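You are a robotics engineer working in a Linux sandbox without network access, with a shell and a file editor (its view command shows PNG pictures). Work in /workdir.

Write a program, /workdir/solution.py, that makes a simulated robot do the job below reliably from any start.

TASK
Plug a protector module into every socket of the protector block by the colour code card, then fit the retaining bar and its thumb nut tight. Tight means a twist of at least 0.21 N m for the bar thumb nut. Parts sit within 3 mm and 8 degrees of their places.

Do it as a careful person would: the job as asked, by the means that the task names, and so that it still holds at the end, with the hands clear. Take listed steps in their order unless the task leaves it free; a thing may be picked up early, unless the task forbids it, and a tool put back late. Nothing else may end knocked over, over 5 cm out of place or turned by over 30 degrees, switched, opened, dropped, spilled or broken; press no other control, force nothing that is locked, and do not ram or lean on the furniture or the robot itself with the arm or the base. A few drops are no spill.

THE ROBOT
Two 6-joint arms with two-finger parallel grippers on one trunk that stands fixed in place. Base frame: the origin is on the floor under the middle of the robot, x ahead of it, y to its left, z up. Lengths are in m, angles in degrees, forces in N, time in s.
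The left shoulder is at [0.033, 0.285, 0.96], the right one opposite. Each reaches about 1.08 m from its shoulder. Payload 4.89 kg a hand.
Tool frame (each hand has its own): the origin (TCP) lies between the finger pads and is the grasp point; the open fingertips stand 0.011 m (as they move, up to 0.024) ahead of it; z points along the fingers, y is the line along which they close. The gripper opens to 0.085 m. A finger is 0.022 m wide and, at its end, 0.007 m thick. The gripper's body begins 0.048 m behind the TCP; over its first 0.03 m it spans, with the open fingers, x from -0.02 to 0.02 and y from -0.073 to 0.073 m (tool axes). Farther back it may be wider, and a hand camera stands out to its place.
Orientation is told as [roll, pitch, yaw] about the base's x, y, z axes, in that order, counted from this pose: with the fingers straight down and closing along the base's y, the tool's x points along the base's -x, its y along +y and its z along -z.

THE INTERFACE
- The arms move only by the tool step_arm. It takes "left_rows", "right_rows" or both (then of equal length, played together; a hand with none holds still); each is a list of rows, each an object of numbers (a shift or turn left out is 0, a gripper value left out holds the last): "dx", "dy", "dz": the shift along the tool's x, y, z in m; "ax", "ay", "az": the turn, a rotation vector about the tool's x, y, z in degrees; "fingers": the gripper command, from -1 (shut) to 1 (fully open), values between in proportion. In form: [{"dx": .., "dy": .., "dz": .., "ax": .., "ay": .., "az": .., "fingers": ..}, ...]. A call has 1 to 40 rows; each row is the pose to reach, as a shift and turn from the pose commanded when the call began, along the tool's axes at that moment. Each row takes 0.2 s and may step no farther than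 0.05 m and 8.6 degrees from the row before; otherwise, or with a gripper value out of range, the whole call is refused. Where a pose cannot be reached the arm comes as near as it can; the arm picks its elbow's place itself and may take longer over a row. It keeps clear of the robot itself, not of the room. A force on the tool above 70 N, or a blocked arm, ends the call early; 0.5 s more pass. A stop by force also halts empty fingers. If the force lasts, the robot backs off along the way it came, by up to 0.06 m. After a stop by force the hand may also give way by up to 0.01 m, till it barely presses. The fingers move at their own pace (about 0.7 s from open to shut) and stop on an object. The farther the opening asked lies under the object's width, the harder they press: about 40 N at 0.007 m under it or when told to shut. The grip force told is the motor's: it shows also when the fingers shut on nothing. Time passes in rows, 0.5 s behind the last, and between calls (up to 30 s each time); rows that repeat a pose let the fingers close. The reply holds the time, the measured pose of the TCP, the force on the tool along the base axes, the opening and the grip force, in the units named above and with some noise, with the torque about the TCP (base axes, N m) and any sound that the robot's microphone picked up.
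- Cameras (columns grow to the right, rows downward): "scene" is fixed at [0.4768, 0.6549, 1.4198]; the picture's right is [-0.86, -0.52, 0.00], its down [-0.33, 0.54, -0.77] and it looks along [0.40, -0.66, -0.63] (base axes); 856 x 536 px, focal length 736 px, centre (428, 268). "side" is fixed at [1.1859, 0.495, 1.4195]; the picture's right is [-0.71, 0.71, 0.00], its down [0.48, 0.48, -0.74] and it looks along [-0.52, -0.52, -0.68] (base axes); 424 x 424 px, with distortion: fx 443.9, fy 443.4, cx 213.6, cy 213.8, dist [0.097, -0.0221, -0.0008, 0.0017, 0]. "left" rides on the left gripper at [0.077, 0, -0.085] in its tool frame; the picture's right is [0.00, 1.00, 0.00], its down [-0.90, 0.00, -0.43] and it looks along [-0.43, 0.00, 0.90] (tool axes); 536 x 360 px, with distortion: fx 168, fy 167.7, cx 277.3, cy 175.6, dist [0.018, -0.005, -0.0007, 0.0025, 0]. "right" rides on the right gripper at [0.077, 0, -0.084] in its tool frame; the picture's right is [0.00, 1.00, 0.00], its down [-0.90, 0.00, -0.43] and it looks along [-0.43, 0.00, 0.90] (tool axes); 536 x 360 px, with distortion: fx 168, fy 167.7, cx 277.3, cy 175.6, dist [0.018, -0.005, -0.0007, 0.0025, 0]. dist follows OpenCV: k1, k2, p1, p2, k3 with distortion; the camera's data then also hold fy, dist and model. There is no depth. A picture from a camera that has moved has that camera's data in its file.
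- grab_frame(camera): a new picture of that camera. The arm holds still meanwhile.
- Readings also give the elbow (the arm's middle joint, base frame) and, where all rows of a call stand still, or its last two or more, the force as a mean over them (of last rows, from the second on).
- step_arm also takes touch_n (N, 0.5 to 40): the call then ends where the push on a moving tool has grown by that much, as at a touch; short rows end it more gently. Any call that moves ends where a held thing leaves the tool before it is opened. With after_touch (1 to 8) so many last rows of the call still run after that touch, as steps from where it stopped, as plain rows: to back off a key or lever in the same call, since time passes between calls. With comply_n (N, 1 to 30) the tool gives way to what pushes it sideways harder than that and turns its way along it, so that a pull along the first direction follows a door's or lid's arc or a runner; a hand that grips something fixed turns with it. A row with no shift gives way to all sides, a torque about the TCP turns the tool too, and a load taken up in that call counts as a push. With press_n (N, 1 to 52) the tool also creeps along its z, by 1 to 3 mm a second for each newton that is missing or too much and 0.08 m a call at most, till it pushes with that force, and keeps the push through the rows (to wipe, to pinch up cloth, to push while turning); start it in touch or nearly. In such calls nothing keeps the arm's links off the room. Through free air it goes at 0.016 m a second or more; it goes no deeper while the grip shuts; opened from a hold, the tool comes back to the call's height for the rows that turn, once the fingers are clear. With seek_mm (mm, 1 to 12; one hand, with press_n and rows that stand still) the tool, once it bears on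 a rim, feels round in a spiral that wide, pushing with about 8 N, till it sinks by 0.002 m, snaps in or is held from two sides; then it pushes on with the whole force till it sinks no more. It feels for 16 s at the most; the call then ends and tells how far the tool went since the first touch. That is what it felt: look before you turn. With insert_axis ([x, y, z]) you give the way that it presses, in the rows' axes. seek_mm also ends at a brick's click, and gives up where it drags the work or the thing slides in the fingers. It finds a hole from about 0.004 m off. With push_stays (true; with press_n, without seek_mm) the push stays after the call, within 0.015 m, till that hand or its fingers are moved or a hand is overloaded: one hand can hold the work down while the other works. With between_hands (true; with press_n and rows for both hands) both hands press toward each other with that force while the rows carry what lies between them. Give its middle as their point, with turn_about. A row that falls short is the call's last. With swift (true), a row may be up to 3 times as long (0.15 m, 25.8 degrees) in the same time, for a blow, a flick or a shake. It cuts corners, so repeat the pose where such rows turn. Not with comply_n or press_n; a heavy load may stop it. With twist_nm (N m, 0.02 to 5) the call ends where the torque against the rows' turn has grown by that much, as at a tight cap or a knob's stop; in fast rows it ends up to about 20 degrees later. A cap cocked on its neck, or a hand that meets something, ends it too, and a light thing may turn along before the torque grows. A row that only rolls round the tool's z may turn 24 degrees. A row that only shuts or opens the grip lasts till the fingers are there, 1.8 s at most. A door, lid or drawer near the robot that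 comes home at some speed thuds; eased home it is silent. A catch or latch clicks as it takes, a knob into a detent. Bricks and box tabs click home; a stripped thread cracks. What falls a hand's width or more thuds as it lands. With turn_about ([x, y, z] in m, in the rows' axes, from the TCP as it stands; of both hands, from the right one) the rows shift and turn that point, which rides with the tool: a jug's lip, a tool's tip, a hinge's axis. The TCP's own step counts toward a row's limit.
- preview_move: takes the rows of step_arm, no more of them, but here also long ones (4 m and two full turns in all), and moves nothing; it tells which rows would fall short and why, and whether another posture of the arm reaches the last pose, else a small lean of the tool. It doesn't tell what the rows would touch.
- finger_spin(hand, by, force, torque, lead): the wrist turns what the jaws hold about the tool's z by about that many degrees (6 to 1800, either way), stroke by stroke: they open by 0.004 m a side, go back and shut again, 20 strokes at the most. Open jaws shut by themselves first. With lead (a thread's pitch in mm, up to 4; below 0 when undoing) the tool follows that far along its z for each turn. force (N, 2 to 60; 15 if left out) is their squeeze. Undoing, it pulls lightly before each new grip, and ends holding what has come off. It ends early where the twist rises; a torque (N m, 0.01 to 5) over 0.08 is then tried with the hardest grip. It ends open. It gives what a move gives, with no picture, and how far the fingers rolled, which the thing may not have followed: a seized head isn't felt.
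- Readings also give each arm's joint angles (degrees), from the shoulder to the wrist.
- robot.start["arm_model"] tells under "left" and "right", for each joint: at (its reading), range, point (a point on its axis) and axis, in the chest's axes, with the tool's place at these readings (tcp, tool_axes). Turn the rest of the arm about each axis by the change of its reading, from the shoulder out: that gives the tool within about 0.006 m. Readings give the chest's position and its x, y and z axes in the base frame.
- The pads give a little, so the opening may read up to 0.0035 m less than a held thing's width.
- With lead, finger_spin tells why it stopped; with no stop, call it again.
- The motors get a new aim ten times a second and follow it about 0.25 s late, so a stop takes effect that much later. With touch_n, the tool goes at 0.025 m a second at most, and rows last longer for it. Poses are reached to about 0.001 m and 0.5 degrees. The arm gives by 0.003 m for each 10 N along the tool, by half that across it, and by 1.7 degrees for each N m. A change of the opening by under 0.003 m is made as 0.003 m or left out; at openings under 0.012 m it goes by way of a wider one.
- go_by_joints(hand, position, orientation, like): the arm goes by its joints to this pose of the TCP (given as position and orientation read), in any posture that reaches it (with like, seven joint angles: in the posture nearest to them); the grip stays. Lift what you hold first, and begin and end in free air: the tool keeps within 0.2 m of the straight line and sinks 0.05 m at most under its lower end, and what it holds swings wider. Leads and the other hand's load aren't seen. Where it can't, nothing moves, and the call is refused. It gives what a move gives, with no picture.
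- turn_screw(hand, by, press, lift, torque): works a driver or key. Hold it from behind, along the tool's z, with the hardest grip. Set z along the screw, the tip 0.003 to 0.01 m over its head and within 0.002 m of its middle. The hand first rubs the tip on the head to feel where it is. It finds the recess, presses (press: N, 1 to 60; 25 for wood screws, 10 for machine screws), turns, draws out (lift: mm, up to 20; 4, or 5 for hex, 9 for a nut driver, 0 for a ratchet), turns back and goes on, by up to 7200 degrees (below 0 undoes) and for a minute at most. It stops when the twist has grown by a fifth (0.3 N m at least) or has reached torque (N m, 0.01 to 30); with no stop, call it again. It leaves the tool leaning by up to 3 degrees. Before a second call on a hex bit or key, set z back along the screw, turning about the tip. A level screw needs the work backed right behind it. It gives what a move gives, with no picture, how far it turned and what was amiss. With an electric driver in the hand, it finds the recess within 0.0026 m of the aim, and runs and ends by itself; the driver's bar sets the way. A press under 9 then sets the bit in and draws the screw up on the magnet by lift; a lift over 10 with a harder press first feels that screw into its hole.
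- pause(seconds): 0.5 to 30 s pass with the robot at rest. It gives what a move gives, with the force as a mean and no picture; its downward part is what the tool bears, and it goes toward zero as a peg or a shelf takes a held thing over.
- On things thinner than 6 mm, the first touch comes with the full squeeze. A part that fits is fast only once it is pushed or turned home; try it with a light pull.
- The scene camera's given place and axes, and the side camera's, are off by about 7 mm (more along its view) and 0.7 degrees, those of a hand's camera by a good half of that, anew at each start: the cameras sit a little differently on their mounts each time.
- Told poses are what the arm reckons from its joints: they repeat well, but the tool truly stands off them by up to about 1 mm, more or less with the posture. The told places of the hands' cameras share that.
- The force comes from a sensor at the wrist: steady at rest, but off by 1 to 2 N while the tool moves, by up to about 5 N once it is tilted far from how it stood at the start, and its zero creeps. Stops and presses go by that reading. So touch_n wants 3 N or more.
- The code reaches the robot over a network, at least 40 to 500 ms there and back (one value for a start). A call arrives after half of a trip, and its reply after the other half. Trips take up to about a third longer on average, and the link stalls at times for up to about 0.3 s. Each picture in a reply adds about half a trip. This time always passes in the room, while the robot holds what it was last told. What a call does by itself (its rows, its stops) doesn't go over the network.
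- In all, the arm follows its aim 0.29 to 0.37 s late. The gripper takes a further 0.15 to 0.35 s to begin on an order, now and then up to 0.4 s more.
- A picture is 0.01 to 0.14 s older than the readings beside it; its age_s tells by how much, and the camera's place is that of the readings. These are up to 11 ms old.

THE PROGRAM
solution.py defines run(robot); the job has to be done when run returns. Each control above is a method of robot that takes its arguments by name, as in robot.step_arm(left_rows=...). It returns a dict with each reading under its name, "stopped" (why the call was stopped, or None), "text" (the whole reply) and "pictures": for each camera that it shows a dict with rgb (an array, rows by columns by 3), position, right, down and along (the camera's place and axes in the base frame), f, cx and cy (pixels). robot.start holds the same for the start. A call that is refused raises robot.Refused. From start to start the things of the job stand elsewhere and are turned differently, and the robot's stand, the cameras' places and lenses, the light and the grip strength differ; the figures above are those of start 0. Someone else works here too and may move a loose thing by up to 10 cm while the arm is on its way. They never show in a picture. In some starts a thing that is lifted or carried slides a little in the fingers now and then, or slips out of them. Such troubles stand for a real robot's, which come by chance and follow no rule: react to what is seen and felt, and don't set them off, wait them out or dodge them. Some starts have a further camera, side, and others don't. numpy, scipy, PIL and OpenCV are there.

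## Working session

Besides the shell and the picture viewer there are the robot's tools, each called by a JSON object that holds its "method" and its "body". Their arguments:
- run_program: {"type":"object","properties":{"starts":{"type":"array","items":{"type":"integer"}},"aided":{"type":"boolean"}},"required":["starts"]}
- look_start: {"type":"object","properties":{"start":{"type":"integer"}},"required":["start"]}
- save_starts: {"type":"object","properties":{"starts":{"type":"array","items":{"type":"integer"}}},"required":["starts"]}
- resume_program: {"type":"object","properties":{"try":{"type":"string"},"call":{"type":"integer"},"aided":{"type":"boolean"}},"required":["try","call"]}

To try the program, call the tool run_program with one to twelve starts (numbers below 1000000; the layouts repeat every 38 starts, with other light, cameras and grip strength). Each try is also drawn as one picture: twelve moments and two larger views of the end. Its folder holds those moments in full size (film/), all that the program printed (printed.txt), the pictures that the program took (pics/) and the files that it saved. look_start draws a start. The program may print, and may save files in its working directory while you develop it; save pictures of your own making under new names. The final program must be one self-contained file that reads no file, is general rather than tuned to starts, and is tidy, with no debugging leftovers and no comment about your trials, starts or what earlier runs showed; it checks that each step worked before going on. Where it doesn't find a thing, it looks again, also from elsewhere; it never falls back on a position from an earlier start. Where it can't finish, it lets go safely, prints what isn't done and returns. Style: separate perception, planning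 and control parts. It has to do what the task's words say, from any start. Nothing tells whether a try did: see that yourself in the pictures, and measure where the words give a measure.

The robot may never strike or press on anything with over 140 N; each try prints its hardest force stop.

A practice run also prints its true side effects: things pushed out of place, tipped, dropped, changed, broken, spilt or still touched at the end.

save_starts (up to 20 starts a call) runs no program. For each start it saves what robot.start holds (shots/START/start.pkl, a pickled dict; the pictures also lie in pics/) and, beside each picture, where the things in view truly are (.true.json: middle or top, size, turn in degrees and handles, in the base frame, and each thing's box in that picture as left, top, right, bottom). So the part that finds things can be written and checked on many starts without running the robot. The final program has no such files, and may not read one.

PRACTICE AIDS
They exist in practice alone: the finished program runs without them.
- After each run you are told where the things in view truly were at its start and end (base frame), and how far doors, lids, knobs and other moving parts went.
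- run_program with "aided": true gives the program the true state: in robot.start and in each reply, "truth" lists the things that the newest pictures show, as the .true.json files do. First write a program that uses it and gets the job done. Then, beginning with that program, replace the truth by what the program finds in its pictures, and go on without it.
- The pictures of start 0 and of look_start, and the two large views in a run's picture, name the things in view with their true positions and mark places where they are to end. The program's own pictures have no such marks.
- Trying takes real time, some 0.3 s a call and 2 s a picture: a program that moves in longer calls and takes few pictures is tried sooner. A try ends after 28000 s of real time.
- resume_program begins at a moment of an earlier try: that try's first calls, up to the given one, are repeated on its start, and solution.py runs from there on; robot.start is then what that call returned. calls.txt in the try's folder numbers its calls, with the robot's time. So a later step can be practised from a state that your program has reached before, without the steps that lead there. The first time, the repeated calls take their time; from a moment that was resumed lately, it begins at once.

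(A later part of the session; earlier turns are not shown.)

{"method": "run_program", "body": {"starts": [0,1,2,3,5,6,12,19,21,27,30,36], "aided": true}}

```text
start 0: the program ran to its end; ended at 34 s after 17 calls; force stops 0; side effects: none; picture: runs/011_start0/film.png
truly, at the start (base frame, m): protector block middle [0.783, 0.155, 0.77], turned -90.0 degrees; retaining bar middle [0.917, -0.089, 0.753], turned -90.0 degrees; protector module middle [0.699, -0.012, 0.748], turned 179.0 degrees; protector module middle [0.783, -0.163, 0.768], turned -90.0 degrees; protector module middle [0.704, -0.111, 0.748], turned -9.0 degrees; protector module middle [0.783, -0.079, 0.768], turned -90.0 degrees; protector module middle [0.825, -0.121, 0.768], turned -90.0 degrees; protector module middle [0.741, -0.121, 0.768], turned -90.0 degrees; protector module middle [0.783, -0.121, 0.768], turned -90.0 degrees; protector module middle [0.741, -0.163, 0.768], turned -90.0 degrees; protector module middle [0.868, -0.146, 0.748], turned -17.0 degrees; protector module middle [0.857, 0.0, 0.748], turned -148.0 degrees; protector module middle [0.783, -0.037, 0.768], turned -90.0 degrees; protector module middle [0.825, -0.079, 0.768], turned -90.0 degrees; bar thumb nut middle [0.806, -0.239, 0.752], turned 76.0 degrees; module holder middle [0.783, -0.1, 0.75], turned -90.0 degrees
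truly, at the end (base frame, m): protector block middle [0.783, 0.155, 0.77], turned -90.0 degrees; retaining bar middle [0.917, -0.089, 0.753], turned -90.0 degrees; protector module middle [0.699, -0.012, 0.748], turned 179.0 degrees; protector module middle [0.783, -0.163, 0.768], turned -90.0 degrees; protector module middle [0.704, -0.111, 0.748], turned -9.0 degrees; protector module middle [0.783, -0.079, 0.768], turned -90.0 degrees; protector module middle [0.825, -0.121, 0.768], turned -90.0 degrees; protector module middle [0.741, -0.121, 0.768], turned -90.0 degrees; protector module middle [0.783, -0.121, 0.768], turned -90.0 degrees; protector module middle [0.741, -0.163, 0.768], turned -90.0 degrees; protector module middle [0.868, -0.146, 0.748], turned -17.0 degrees; protector module middle [0.857, 0.0, 0.748], turned -148.0 degrees; protector module middle [0.783, -0.037, 0.768], turned -90.0 degrees; protector module middle [0.825, -0.079, 0.768], turned -90.0 degrees; bar thumb nut middle [0.806, -0.239, 0.752], turned 76.0 degrees; module holder middle [0.783, -0.1, 0.75], turned -90.0 degrees

start 1: the program ran to its end; ended at 891 s after 346 calls; force stops 0; side effects: none; picture: runs/011_start1/film.png
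truly, at the start (base frame, m): protector block middle [0.783, 0.055, 0.77], turned -90.0 degrees; retaining bar middle [0.919, -0.203, 0.753], turned -87.0 degrees; protector module middle [0.721, -0.102, 0.748], turned -67.0 degrees; protector module middle [0.783, -0.263, 0.768], turned -90.0 degrees; protector module middle [0.683, -0.162, 0.748], turned 145.0 degrees; protector module middle [0.783, -0.179, 0.768], turned -90.0 degrees; protector module middle [0.825, -0.221, 0.768], turned -90.0 degrees; protector module middle [0.741, -0.221, 0.768], turned -90.0 degrees; protector module middle [0.783, -0.221, 0.768], turned -90.0 degrees; protector module middle [0.685, -0.279, 0.748], turned 10.0 degrees; protector module middle [0.862, -0.269, 0.748], turned -175.0 degrees; protector module middle [0.825, -0.137, 0.768], turned -90.0 degrees; protector module middle [0.783, -0.137, 0.768], turned -90.0 degrees; protector module middle [0.865, -0.169, 0.748], turned 167.0 degrees; bar thumb nut middle [0.839, -0.348, 0.752], turned -124.0 degrees; module holder middle [0.783, -0.2, 0.75], turned -90.0 degrees
truly, at the end (base frame, m): protector block middle [0.783, 0.055, 0.77], turned -90.0 degrees; retaining bar middle [0.783, 0.055, 0.788], turned -90.0 degrees; protector module middle [0.802, 0.072, 0.779], turned 90.0 degrees; protector module middle [0.764, -0.03, 0.779], turned -90.0 degrees; protector module middle [0.802, 0.14, 0.779], turned -90.0 degrees; protector module middle [0.802, 0.038, 0.779], turned -90.0 degrees; protector module middle [0.802, 0.004, 0.779], turned -90.0 degrees; protector module middle [0.764, 0.004, 0.779], turned -90.0 degrees; protector module middle [0.764, 0.14, 0.779], turned 90.0 degrees; protector module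 middle [0.764, 0.106, 0.779], turned -90.0 degrees; protector module middle [0.764, 0.072, 0.779], turned 90.0 degrees; protector module middle [0.802, 0.106, 0.779], turned -90.0 degrees; protector module middle [0.802, -0.03, 0.779], turned -90.0 degrees; protector module middle [0.764, 0.038, 0.779], turned 90.0 degrees; bar thumb nut middle [0.783, 0.055, 0.804], turned -145.0 degrees

start 2: the program ran to its end; ended at 648 s after 239 calls; force stops 0; side effects: prot module is still touched; picture: runs/011_start2/film.png
truly, at the start (base frame, m): protector block middle [0.833, 0.205, 0.77], turned -90.0 degrees; retaining bar middle [0.958, -0.063, 0.753], turned -89.0 degrees; protector module middle [0.742, 0.045, 0.748], turned -10.0 degrees; protector module middle [0.833, -0.113, 0.768], turned -90.0 degrees; protector module middle [0.791, -0.029, 0.768], turned -90.0 degrees; protector module middle [0.833, -0.029, 0.768], turned -90.0 degrees; protector module middle [0.875, -0.071, 0.768], turned -90.0 degrees; protector module middle [0.791, -0.071, 0.768], turned -90.0 degrees; protector module middle [0.833, -0.071, 0.768], turned -90.0 degrees; protector module middle [0.733, -0.11, 0.748], turned 93.0 degrees; protector module middle [0.912, -0.131, 0.748], turned -11.0 degrees; protector module middle [0.875, 0.013, 0.768], turned -90.0 degrees; protector module middle [0.884, 0.056, 0.748], turned -87.0 degrees; protector module middle [0.875, -0.029, 0.768], turned -90.0 degrees; bar thumb nut middle [0.837, -0.193, 0.752], turned -104.0 degrees
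truly, at the end (base frame, m): protector block middle [0.833, 0.205, 0.77], turned -90.0 degrees; retaining bar middle [0.958, -0.063, 0.753], turned -89.0 degrees; protector module middle [0.852, 0.12, 0.778], turned 89.0 degrees; protector module middle [0.814, 0.12, 0.779], turned -90.0 degrees; protector module middle [0.814, 0.256, 0.779], turned -90.0 degrees; protector module middle [0.814, 0.29, 0.779], turned -90.0 degrees; protector module middle [0.852, 0.154, 0.779], turned -90.0 degrees; protector module middle [0.814, 0.154, 0.779], turned -90.0 degrees; protector module middle [0.852, 0.188, 0.779], turned -90.0 degrees; protector module middle [0.852, 0.29, 0.779], turned -90.0 degrees; protector module middle [0.814, 0.222, 0.779], turned 89.0 degrees; protector module middle [0.852, 0.256, 0.778], turned -91.0 degrees; protector module middle [0.473, -0.451, 0.972], turned -90.0 degrees; protector module middle [0.814, 0.188, 0.779], turned 90.0 degrees; bar thumb nut middle [0.837, -0.193, 0.752], turned -104.0 degrees

start 3: the program ran to its end; ended at 49 s after 18 calls; force stops 0; side effects: none; picture: runs/011_start3/film.png
truly, at the start (base frame, m): protector block middle [0.769, 0.187, 0.77], turned -101.0 degrees; retaining bar middle [0.888, -0.164, 0.753], turned -92.0 degrees; protector module middle [0.709, -0.011, 0.748], turned -165.0 degrees; protector module middle [0.783, -0.213, 0.768], turned -90.0 degrees; protector module middle [0.741, -0.129, 0.768], turned -90.0 degrees; protector module middle [0.783, -0.129, 0.768], turned -90.0 degrees; protector module middle [0.825, -0.171, 0.768], turned -90.0 degrees; protector module middle [0.741, -0.171, 0.768], turned -90.0 degrees; protector module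 middle [0.783, -0.171, 0.768], turned -90.0 degrees; protector module middle [0.693, -0.196, 0.748], turned -11.0 degrees; protector module middle [0.825, -0.213, 0.768], turned -90.0 degrees; protector module middle [0.834, -0.024, 0.748], turned -171.0 degrees; protector module middle [0.783, -0.087, 0.768], turned -90.0 degrees; protector module middle [0.825, -0.129, 0.768], turned -90.0 degrees; bar thumb nut middle [0.772, -0.289, 0.752], turned -81.0 degrees; colour code card middle [0.906, 0.115, 0.79], turned -90.0 degrees
truly, at the end (base frame, m): protector block middle [0.769, 0.187, 0.77], turned -101.0 degrees; retaining bar middle [0.888, -0.164, 0.753], turned -92.0 degrees; protector module middle [0.709, -0.011, 0.748], turned -165.0 degrees; protector module middle [0.783, -0.213, 0.768], turned -90.0 degrees; protector module middle [0.741, -0.129, 0.768], turned -90.0 degrees; protector module middle [0.783, -0.129, 0.768], turned -90.0 degrees; protector module middle [0.825, -0.171, 0.768], turned -90.0 degrees; protector module middle [0.741, -0.171, 0.768], turned -90.0 degrees; protector module middle [0.783, -0.171, 0.768], turned -90.0 degrees; protector module middle [0.693, -0.196, 0.748], turned -11.0 degrees; protector module middle [0.825, -0.213, 0.768], turned -90.0 degrees; protector module middle [0.834, -0.024, 0.748], turned -171.0 degrees; protector module middle [0.783, -0.087, 0.768], turned -90.0 degrees; protector module middle [0.825, -0.129, 0.768], turned -90.0 degrees; bar thumb nut middle [0.772, -0.289, 0.752], turned -81.0 degrees; colour code card middle [0.906, 0.115, 0.79], turned -90.0 degrees

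start 5: the program ran to its end; ended at 783 s after 269 calls; force stops 0; side effects: none; picture: runs/011_start5/film.png
truly, at the start (base frame, m): protector block middle [0.833, 0.105, 0.77], turned -90.0 degrees; retaining bar middle [0.966, -0.176, 0.753], turned -91.0 degrees; protector module middle [0.738, -0.116, 0.748], turned 87.0 degrees; protector module middle [0.833, -0.213, 0.768], turned -90.0 degrees; protector module middle [0.791, -0.129, 0.768], turned -90.0 degrees; protector module middle [0.833, -0.129, 0.768], turned -90.0 degrees; protector module middle [0.875, -0.171, 0.768], turned -90.0 degrees; protector module middle [0.791, -0.171, 0.768], turned -90.0 degrees; protector module middle [0.833, -0.171, 0.768], turned -90.0 degrees; protector module middle [0.751, -0.235, 0.748], turned 43.0 degrees; protector module middle [0.908, -0.245, 0.748], turned -2.0 degrees; protector module middle [0.875, -0.087, 0.768], turned -90.0 degrees; protector module middle [0.833, -0.087, 0.768], turned -90.0 degrees; protector module middle [0.875, -0.129, 0.768], turned -90.0 degrees; bar thumb nut middle [0.822, -0.28, 0.752], turned 133.0 degrees; colour code card middle [0.956, 0.115, 0.79], turned -90.0 degrees
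truly, at the end (base frame, m): protector block middle [0.833, 0.105, 0.77], turned -90.0 degrees; retaining bar middle [0.833, 0.104, 0.788], turned -90.0 degrees; protector module middle [0.852, 0.19, 0.779], turned -90.0 degrees; protector module middle [0.814, 0.02, 0.779], turned -90.0 degrees; protector module middle [0.852, 0.02, 0.779], turned 90.0 degrees; protector module middle [0.814, 0.19, 0.779], turned -90.0 degrees; protector module middle [0.852, 0.054, 0.779], turned -90.0 degrees; protector module middle [0.814, 0.054, 0.779], turned -90.0 degrees; protector module middle [0.852, 0.088, 0.779], turned -90.0 degrees; protector module middle [0.852, 0.122, 0.779], turned 90.0 degrees; protector module middle [0.814, 0.122, 0.779], turned 90.0 degrees; protector module middle [0.852, 0.156, 0.779], turned -90.0 degrees; protector module middle [0.814, 0.156, 0.779], turned -91.0 degrees; protector module middle [0.814, 0.088, 0.778], turned -90.0 degrees; bar thumb nut middle [0.833, 0.105, 0.804], turned -117.0 degrees

start 6: the program ran to its end; ended at 746 s after 308 calls; force stops 1, the hardest at 70 N; side effects: none; picture: runs/011_start6/film.png
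truly, at the start (base frame, m): protector block middle [0.864, 0.21, 0.77], turned -84.0 degrees; retaining bar middle [1.012, -0.053, 0.753], turned -86.0 degrees; protector module middle [0.841, 0.013, 0.768], turned -90.0 degrees; protector module middle [0.883, -0.113, 0.768], turned -90.0 degrees; protector module middle [0.784, -0.006, 0.748], turned -136.0 degrees; protector module middle [0.883, -0.029, 0.768], turned -90.0 degrees; protector module middle [0.925, -0.071, 0.768], turned -90.0 degrees; protector module middle [0.794, -0.097, 0.748], turned 164.0 degrees; protector module middle [0.883, -0.071, 0.768], turned -90.0 degrees; protector module middle [0.841, -0.113, 0.768], turned -90.0 degrees; protector module middle [0.925, -0.113, 0.768], turned -90.0 degrees; protector module middle [0.944, 0.05, 0.748], turned 88.0 degrees; protector module middle [0.883, 0.013, 0.768], turned -90.0 degrees; protector module middle [0.959, -0.036, 0.748], turned 7.0 degrees; bar thumb nut middle [0.924, -0.189, 0.752], turned -139.0 degrees; module holder middle [0.883, -0.05, 0.75], turned -90.0 degrees
truly, at the end (base frame, m): protector block middle [0.864, 0.21, 0.77], turned -84.0 degrees; retaining bar middle [1.031, -0.052, 0.753], turned -77.0 degrees; protector module middle [0.84, 0.259, 0.779], turned -84.0 degrees; protector module middle [0.854, 0.123, 0.779], turned -84.0 degrees; protector module middle [0.891, 0.127, 0.779], turned 96.0 degrees; protector module middle [0.837, 0.293, 0.779], turned -84.0 degrees; protector module middle [0.844, 0.225, 0.779], turned -84.0 degrees; protector module middle [0.882, 0.228, 0.779], turned 96.0 degrees; protector module middle [0.885, 0.195, 0.779], turned -84.0 degrees; protector module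 middle [0.85, 0.157, 0.779], turned -84.0 degrees; protector module middle [0.888, 0.161, 0.779], turned -84.0 degrees; protector module middle [0.878, 0.262, 0.779], turned 95.0 degrees; protector module middle [0.875, 0.296, 0.779], turned -84.0 degrees; protector module middle [0.847, 0.191, 0.779], turned -84.0 degrees; bar thumb nut middle [0.924, -0.189, 0.752], turned -139.0 degrees

start 12: the program ran to its end; ended at 637 s after 266 calls; force stops 0; side effects: none; picture: runs/011_start12/film.png
truly, at the start (base frame, m): protector block middle [0.833, 0.105, 0.77], turned -90.0 degrees; retaining bar middle [0.967, -0.184, 0.753], turned -95.0 degrees; protector module middle [0.816, -0.045, 0.748], turned 111.0 degrees; protector module middle [0.845, -0.221, 0.768], turned -92.0 degrees; protector module middle [0.805, -0.136, 0.768], turned -92.0 degrees; protector module middle [0.847, -0.137, 0.768], turned -92.0 degrees; protector module middle [0.888, -0.18, 0.768], turned -92.0 degrees; protector module middle [0.804, -0.178, 0.768], turned -92.0 degrees; protector module middle [0.846, -0.179, 0.768], turned -92.0 degrees; protector module middle [0.752, -0.197, 0.748], turned 99.0 degrees; protector module middle [0.887, -0.222, 0.768], turned -92.0 degrees; protector module middle [0.891, -0.096, 0.768], turned -92.0 degrees; protector module middle [0.849, -0.095, 0.768], turned -92.0 degrees; protector module middle [0.889, -0.138, 0.768], turned -92.0 degrees; bar thumb nut middle [0.851, -0.279, 0.752], turned -117.0 degrees; colour code card middle [0.956, 0.115, 0.79], turned -90.0 degrees
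truly, at the end (base frame, m): protector block middle [0.834, 0.105, 0.77], turned -89.0 degrees; retaining bar middle [0.834, 0.104, 0.792], turned -89.0 degrees; protector module middle [0.853, 0.122, 0.779], turned 90.0 degrees; protector module middle [0.816, 0.019, 0.779], turned -89.0 degrees; protector module middle [0.854, 0.02, 0.779], turned 91.0 degrees; protector module middle [0.814, 0.189, 0.779], turned -89.0 degrees; protector module middle [0.815, 0.121, 0.779], turned -89.0 degrees; protector module middle [0.815, 0.053, 0.779], turned -89.0 degrees; protector module middle [0.854, 0.089, 0.784], turned -90.0 degrees; protector module middle [0.853, 0.19, 0.779], turned -90.0 degrees; protector module middle [0.854, 0.054, 0.778], turned -89.0 degrees; protector module middle [0.853, 0.156, 0.779], turned -89.0 degrees; protector module middle [0.815, 0.155, 0.779], turned -89.0 degrees; protector module middle [0.815, 0.088, 0.779], turned -89.0 degrees; bar thumb nut middle [0.834, 0.105, 0.809], turned 150.0 degrees

start 19: the program ran to its end; ended at 593 s after 272 calls; force stops 0; side effects: none; picture: runs/011_start19/film.png
truly, at the start (base frame, m): protector block middle [0.883, 0.255, 0.77], turned -90.0 degrees; retaining bar middle [1.005, -0.001, 0.753], turned -86.0 degrees; protector module middle [0.846, 0.078, 0.768], turned -97.0 degrees; protector module middle [0.872, -0.052, 0.768], turned -97.0 degrees; protector module middle [0.841, 0.037, 0.768], turned -97.0 degrees; protector module middle [0.883, 0.031, 0.768], turned -97.0 degrees; protector module middle [0.973, -0.019, 0.748], turned 0.0 degrees; protector module middle [0.836, -0.005, 0.768], turned -97.0 degrees; protector module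 middle [0.878, -0.01, 0.768], turned -97.0 degrees; protector module middle [0.847, -0.097, 0.748], turned 88.0 degrees; protector module middle [0.952, -0.061, 0.748], turned -14.0 degrees; protector module middle [0.93, 0.068, 0.768], turned -97.0 degrees; protector module middle [0.888, 0.073, 0.768], turned -97.0 degrees; protector module middle [0.925, 0.026, 0.768], turned -97.0 degrees; bar thumb nut middle [0.934, -0.133, 0.752], turned 48.0 degrees; module holder middle [0.88, 0.011, 0.75], turned -97.0 degrees
truly, at the end (base frame, m): protector block middle [0.883, 0.255, 0.77], turned -90.0 degrees; retaining bar middle [1.009, -0.001, 0.753], turned -84.0 degrees; protector module middle [0.864, 0.306, 0.779], turned -90.0 degrees; protector module middle [0.864, 0.17, 0.779], turned -90.0 degrees; protector module middle [0.864, 0.204, 0.778], turned -90.0 degrees; protector module middle [0.864, 0.34, 0.779], turned -90.0 degrees; protector module middle [0.864, 0.272, 0.779], turned -90.0 degrees; protector module middle [0.902, 0.34, 0.778], turned -90.0 degrees; protector module middle [0.902, 0.238, 0.779], turned 90.0 degrees; protector module middle [0.902, 0.272, 0.778], turned 90.0 degrees; protector module middle [0.902, 0.204, 0.779], turned 90.0 degrees; protector module middle [0.902, 0.306, 0.779], turned -90.0 degrees; protector module middle [0.902, 0.17, 0.779], turned -90.0 degrees; protector module middle [0.864, 0.238, 0.779], turned 90.0 degrees; bar thumb nut middle [0.934, -0.133, 0.752], turned 48.0 degrees

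start 21: the program ran to its end; ended at 858 s after 359 calls; force stops 0; side effects: none; picture: runs/011_start21/film.png
truly, at the start (base frame, m): protector block middle [0.869, 0.322, 0.77], turned 90.0 degrees; retaining bar middle [1.006, -0.033, 0.753], turned -94.0 degrees; protector module middle [0.858, 0.144, 0.748], turned 136.0 degrees; protector module middle [0.883, -0.063, 0.768], turned -90.0 degrees; protector module middle [0.841, 0.021, 0.768], turned -90.0 degrees; protector module middle [0.883, 0.021, 0.768], turned -90.0 degrees; protector module middle [0.968, -0.043, 0.748], turned 167.0 degrees; protector module middle [0.807, -0.007, 0.748], turned 0.0 degrees; protector module middle [0.883, -0.021, 0.768], turned -90.0 degrees; protector module middle [0.841, -0.063, 0.768], turned -90.0 degrees; protector module middle [0.925, -0.063, 0.768], turned -90.0 degrees; protector module middle [0.925, 0.063, 0.768], turned -90.0 degrees; protector module middle [0.883, 0.063, 0.768], turned -90.0 degrees; protector module middle [0.925, 0.021, 0.768], turned -90.0 degrees; bar thumb nut middle [0.887, -0.128, 0.752], turned 76.0 degrees
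truly, at the end (base frame, m): protector block middle [0.869, 0.322, 0.77], turned 90.0 degrees; retaining bar middle [1.043, -0.034, 0.743], turned -89.0 degrees; protector module middle [0.888, 0.271, 0.779], turned 90.0 degrees; protector module middle [0.887, 0.339, 0.779], turned -90.0 degrees; protector module middle [0.851, 0.407, 0.779], turned -91.0 degrees; protector module middle [0.888, 0.237, 0.778], turned -91.0 degrees; protector module middle [0.888, 0.305, 0.779], turned -90.0 degrees; protector module middle [0.85, 0.305, 0.779], turned -90.0 degrees; protector module middle [0.85, 0.339, 0.778], turned -90.0 degrees; protector module middle [0.889, 0.373, 0.778], turned -91.0 degrees; protector module middle [0.851, 0.373, 0.779], turned -90.0 degrees; protector module middle [0.85, 0.271, 0.779], turned -90.0 degrees; protector module middle [0.85, 0.237, 0.778], turned -90.0 degrees; protector module middle [0.889, 0.407, 0.779], turned 90.0 degrees; bar thumb nut middle [0.887, -0.128, 0.752], turned 76.0 degrees

start 27: the program ran to its end; ended at 1072 s after 350 calls; force stops 0; side effects: none; picture: runs/011_start27/film.png
truly, at the start (base frame, m): protector block middle [0.883, 0.105, 0.77], turned -90.0 degrees; retaining bar middle [1.019, -0.172, 0.753], turned -90.0 degrees; protector module middle [0.803, -0.065, 0.748], turned -26.0 degrees; protector module middle [0.896, -0.231, 0.768], turned -91.0 degrees; protector module middle [0.855, -0.147, 0.768], turned -91.0 degrees; protector module middle [0.897, -0.147, 0.768], turned -91.0 degrees; protector module middle [0.939, -0.19, 0.768], turned -91.0 degrees; protector module middle [0.855, -0.189, 0.768], turned -91.0 degrees; protector module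 middle [0.897, -0.189, 0.768], turned -91.0 degrees; protector module middle [0.854, -0.231, 0.768], turned -91.0 degrees; protector module middle [0.938, -0.232, 0.768], turned -91.0 degrees; protector module middle [0.973, -0.043, 0.748], turned -174.0 degrees; protector module middle [0.933, -0.056, 0.75], turned -172.0 degrees; protector module middle [0.939, -0.148, 0.768], turned -91.0 degrees; bar thumb nut middle [0.898, -0.295, 0.752], turned -55.0 degrees
truly, at the end (base frame, m): protector block middle [0.883, 0.105, 0.77], turned -90.0 degrees; retaining bar middle [0.883, 0.104, 0.788], turned -90.0 degrees; protector module middle [0.864, 0.156, 0.778], turned -90.0 degrees; protector module middle [0.864, 0.02, 0.779], turned 90.0 degrees; protector module middle [0.902, 0.19, 0.779], turned -91.0 degrees; protector module middle [0.864, 0.19, 0.779], turned 90.0 degrees; protector module middle [0.864, 0.122, 0.779], turned -90.0 degrees; protector module middle [0.902, 0.02, 0.779], turned -90.0 degrees; protector module middle [0.902, 0.088, 0.779], turned -90.0 degrees; protector module middle [0.864, 0.054, 0.779], turned -90.0 degrees; protector module middle [0.902, 0.054, 0.779], turned -90.0 degrees; protector module middle [0.902, 0.156, 0.778], turned -90.0 degrees; protector module middle [0.902, 0.122, 0.779], turned -90.0 degrees; protector module middle [0.864, 0.088, 0.779], turned -90.0 degrees; bar thumb nut middle [0.883, 0.105, 0.804], turned -71.0 degrees

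start 30: the program ran to its end; ended at 802 s after 352 calls; force stops 0; side effects: none; picture: runs/011_start30/film.png
truly, at the start (base frame, m): protector block middle [0.863, 0.164, 0.77], turned 79.0 degrees; retaining bar middle [1.015, -0.095, 0.753], turned -88.0 degrees; protector module middle [0.806, -0.013, 0.748], turned -47.0 degrees; protector module middle [0.883, -0.163, 0.768], turned -90.0 degrees; protector module middle [0.841, -0.079, 0.768], turned -90.0 degrees; protector module middle [0.883, -0.079, 0.768], turned -90.0 degrees; protector module middle [0.925, -0.121, 0.768], turned -90.0 degrees; protector module middle [0.841, -0.121, 0.768], turned -90.0 degrees; protector module middle [0.883, -0.121, 0.768], turned -90.0 degrees; protector module middle [0.86, -0.214, 0.748], turned 57.0 degrees; protector module middle [0.947, -0.199, 0.748], turned 93.0 degrees; protector module middle [0.956, 0.002, 0.748], turned 91.0 degrees; protector module middle [0.883, -0.037, 0.768], turned -90.0 degrees; protector module middle [0.925, -0.079, 0.768], turned -90.0 degrees; bar thumb nut middle [0.854, -0.243, 0.752], turned -34.0 degrees; colour code card middle [1.006, 0.165, 0.79], turned -90.0 degrees
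truly, at the end (base frame, m): protector block middle [0.863, 0.164, 0.77], turned 79.0 degrees; retaining bar middle [1.015, -0.095, 0.753], turned -78.0 degrees; protector module middle [0.872, 0.11, 0.779], turned -101.0 degrees; protector module middle [0.835, 0.118, 0.779], turned -101.0 degrees; protector module middle [0.861, 0.251, 0.779], turned -102.0 degrees; protector module middle [0.848, 0.184, 0.779], turned -102.0 degrees; protector module middle [0.879, 0.143, 0.779], turned -101.0 degrees; protector module middle [0.828, 0.084, 0.779], turned 79.0 degrees; protector module middle [0.865, 0.077, 0.779], turned -101.0 degrees; protector module middle [0.841, 0.151, 0.779], turned -101.0 degrees; protector module middle [0.855, 0.217, 0.779], turned -101.0 degrees; protector module middle [0.885, 0.177, 0.779], turned 79.0 degrees; protector module middle [0.892, 0.213, 0.785], turned -101.0 degrees; protector module middle [0.899, 0.243, 0.779], turned -101.0 degrees; bar thumb nut middle [0.854, -0.243, 0.752], turned -34.0 degrees

start 36: the program ran to its end; ended at 1113 s after 275 calls; force stops 0; side effects: prot module is still touched; picture: runs/011_start36/film.png
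truly, at the start (base frame, m): protector block middle [0.883, 0.055, 0.77], turned -90.0 degrees; retaining bar middle [1.014, -0.217, 0.753], turned -93.0 degrees; protector module middle [0.801, -0.136, 0.748], turned 20.0 degrees; protector module middle [0.883, -0.263, 0.768], turned -90.0 degrees; protector module middle [0.841, -0.179, 0.768], turned -90.0 degrees; protector module middle [0.883, -0.179, 0.768], turned -90.0 degrees; protector module middle [0.925, -0.221, 0.768], turned -90.0 degrees; protector module middle [0.841, -0.221, 0.768], turned -90.0 degrees; protector module middle [0.883, -0.221, 0.768], turned -90.0 degrees; protector module middle [0.841, -0.263, 0.768], turned -90.0 degrees; protector module middle [0.961, -0.251, 0.748], turned 170.0 degrees; protector module middle [0.961, -0.112, 0.748], turned -175.0 degrees; protector module middle [0.883, -0.137, 0.768], turned -90.0 degrees; protector module middle [0.925, -0.179, 0.768], turned -90.0 degrees; bar thumb nut middle [0.92, -0.325, 0.752], turned 10.0 degrees; module holder middle [0.883, -0.2, 0.75], turned -90.0 degrees
truly, at the end (base frame, m): protector block middle [0.883, 0.055, 0.77], turned -90.0 degrees; retaining bar middle [1.014, -0.217, 0.753], turned -93.0 degrees; protector module middle [0.801, -0.136, 0.748], turned 20.0 degrees; protector module middle [0.863, -0.031, 0.779], turned 90.0 degrees; protector module middle [0.864, 0.106, 0.779], turned -90.0 degrees; protector module middle [0.864, 0.14, 0.779], turned -90.0 degrees; protector module middle [0.902, 0.004, 0.779], turned -90.0 degrees; protector module middle [0.901, -0.029, 0.785], turned -90.0 degrees; protector module middle [0.901, 0.139, 0.772], turned -93.0 degrees; protector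 module middle [0.864, 0.004, 0.779], turned -90.0 degrees; protector module middle [0.961, -0.251, 0.748], turned 170.0 degrees; protector module middle [0.487, -0.451, 0.967], turned 90.0 degrees; protector module middle [0.902, 0.073, 0.788], turned -90.0 degrees; protector module middle [0.864, 0.038, 0.779], turned -90.0 degrees; bar thumb nut middle [0.92, -0.325, 0.752], turned 10.0 degrees
```

```bash
cd /workdir; wc -l src/*.py; ls runs | tail -20; ls dev
```

```text
  177 src/10_geometry.py
   79 src/15_parts.py
  194 src/20_picture.py
  169 src/21_outline.py
  138 src/22_block.py
   59 src/23_calibration.py
  253 src/25_things.py
   65 src/40_kinematics.py
   97 src/42_planner.py
  236 src/44_grasps.py
   95 src/60_control.py
  152 src/62_mover.py
  235 src/64_hands.py
 1949 total
008_start0
008_start1
008_start4
009_start1
010_start1
010_start19
010_start20
010_start9
011_start0
011_start1
011_start12
011_start19
011_start2
011_start21
011_start27
011_start3
011_start30
011_start36
011_start5
011_start6
base0.py
build.sh
cam.py
e1.py
e2.py
e3.py
e4.py
e5.py
e6.py
g1.py
go.sh
lg.py
logger.py
mont.py
mounts.pkl
show.py
sl.py
sol.py
t.py
tc.py
tp.py
tq.py
tr.py
tv.py
```

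```bash
cd /workdir; ls; cat dev/go.sh dev/build.sh; cat dev/logger.py 2>/dev/null || cat logger.py
```

```text
dev
pics
runs
shots
solution.py
src
start0
v
#!/bin/bash
cd /workdir/dev; ./build.sh; cat sol.py $1 logger.py > ../solution.py; python3 -m pyflakes sol.py 2>/dev/null | grep -v "'note'"; python3 -c "import sys;sys.path.insert(0,'..');import solution"; date
#!/bin/bash
cd /workdir; cat src/[0-9]*.py > dev/sol.py

# ---- development logging ----
import sys as _sys, pickle as _pk, time as _time, traceback as _tb
np.set_printoptions(suppress=True,precision=2,linewidth=200)
_LOG=[];_STATE={'truth':None,'n':0}
_call0,_pic0,_frame0,_init0=Rig.call,Rig.picture,Rig.frame,Job.__init__
def _where(): return '>'.join(f.name for f in _tb.extract_stack()[:-2] if f.filename.endswith('solution.py') and not f.name.startswith(('_','<','run')))
def _snap():
    w=_STATE['job'].world;d=lambda t:(type(t).__name__,getattr(t,'colour',None),t.pose.copy(),type(t.support).__name__)
    h=w.hold
    return dict(bench=w.bench,things=[d(t) for t in w.things],missing=[d(t) for t in w.missing],hold=h and (d(h.step.thing),h.step.hand,h.step.grasp.style,h.tool.copy(),h.width))
def _call(self,control,**kw):
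    t=_time.time();s=_call0(self,control,**kw);r=self.reading
    if r.get('truth'):_STATE['truth']=r['truth']
    _STATE['n']+=1
    _LOG.append(dict(n=_STATE['n'],kind='call',control=control,kw={k:(v if not k.endswith('_rows') else (len(v),v[-1])) for k,v in kw.items()},where=_where(),real=_time.time()-t,read={k:v for k,v in r.items() if k not in('pictures','text')}))
    odd={k:v for k,v in r.items() if 'reach' in k or k=='heard' and v!='snap'}
    if odd or s and 'as much as was asked' not in s: print('   #%d'%_STATE['n'],_where()[-40:],s,odd)
    return s
def _frame(self,camera):
    r=self.robot.grab_frame(camera=camera);_STATE['n']+=1
    if r.get('truth'):_STATE['truth']=r['truth']
    _STATE['data']=r['pictures'][camera];return _STATE['data']
def _pic(self,camera):
    t=_time.time();p=_pic0(self,camera);d=dict(_STATE['data']);d['rgb']=cv2.imencode('.png',d['rgb'])[1]
    _LOG.append(dict(n=_STATE['n'],kind='pic',cam=camera,data=d,tool=p.tool,opening=p.opening,mounts=dict(self.mounts),truth=_STATE['truth'],where=_where(),time=self.reading['time'],real=_time.time()-t,world=_snap()))
    return p
def _init(self,robot): _STATE['job']=self;_init0(self,robot)
Rig.call,Rig.picture,Rig.frame,Job.__init__=_call,_pic,_frame,_init
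_TRUE=dict(Block=('protector block',.006),Card=('card',.05),Holder=('holder',-.01),Bar=('retaining bar',.003),Nut=('nut',.0125),Module=('protector module',.0145))
def _err(thing,pose):
    n,z=_TRUE.get(type(thing).__name__,('?',0));q=apply(pose,(0,0,z));T=[t for t in _STATE['truth'] or () if n in t['name']]
    if not T: return ''
    t=min(T,key=lambda t:norm(t['centre']-q));return 'err(%.1f %.1f %.1f %.1f° tilt %s)'%(*((q-t['centre'])*1000),(yaw_of(pose)-t['yaw']+90)%180-90,t['tilt'])
def _desc(st):
    t=st.grasp.tool;til=np.degrees(np.arcsin(st.grasp.up@t[:3,0]));rol=np.degrees(np.arcsin(st.grasp.up@t[:3,1]))
    if st.seat: return '>'+('S%d'%(SOCKET_SEATS.index(st.seat)+1) if st.seat in SOCKET_SEATS else 'block' if st.seat.support is Block else 'P' if st.seat.depth else 'shelf')
    return ' %s:%s%s%s'%(st.hand[0].upper(),st.grasp.style,'%+.0f'%til if abs(til)>1 else '','r%.0f'%rol if abs(rol)>1 else '')
def note(what,*a):
    j=_STATE['job'];o=[]
    if what=='route': o=[a[0] and '%s %s%s'%(a[0][0].thing.name,a[0][0].thing.place.round(3),''.join(map(_desc,a[0])))]
    elif what=='labels': o=[''.join((s or '?')[0] for s,_ in a[0]),'%.2f'%min(l for _,l in a[0])]
    elif what=='surveyed': o=['bench %.4f'%j.world.bench,*['\n      %s %s'%(t.name,_err(t,t.pose)) for t in j.world.things if t.support is None],'absent',[t.name for t in j.absent]]
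    else:
        for v in a: o.append(v.name if isinstance(v,Thing) else '%.2f/%d moved %s %s'%(v.score,v.count,(motion_of(inv(a[0].pose)@v.pose)*[1e3,1e3,1e3,57.3,57.3,57.3]).round(1),_err(a[0],v.pose)) if isinstance(v,Fit) else v)
        if what in('sunk','took','spun'): o.append(_err(a[0],a[0].pose))
    print('' if what=='route' else '  ','#%d t%.0f'%(_STATE['n'],j.rig.reading['time']),what,*o)
_run0=run
def run(robot):
    out=_sys.stdout;_sys.stdout=open('out.txt','w',buffering=1);t=_time.time();_STATE['truth']=robot.start.get('truth')
    _LOG.append(dict(n=0,kind='start',start=robot.start))
    try:_run0(robot)
    except Exception: _tb.print_exc(file=_sys.stdout)
    finally:
        print('real',round(_time.time()-t),'cpu',round(_time.process_time()));_pk.dump(_LOG,open('log.pkl','wb'));_sys.stdout=out
```

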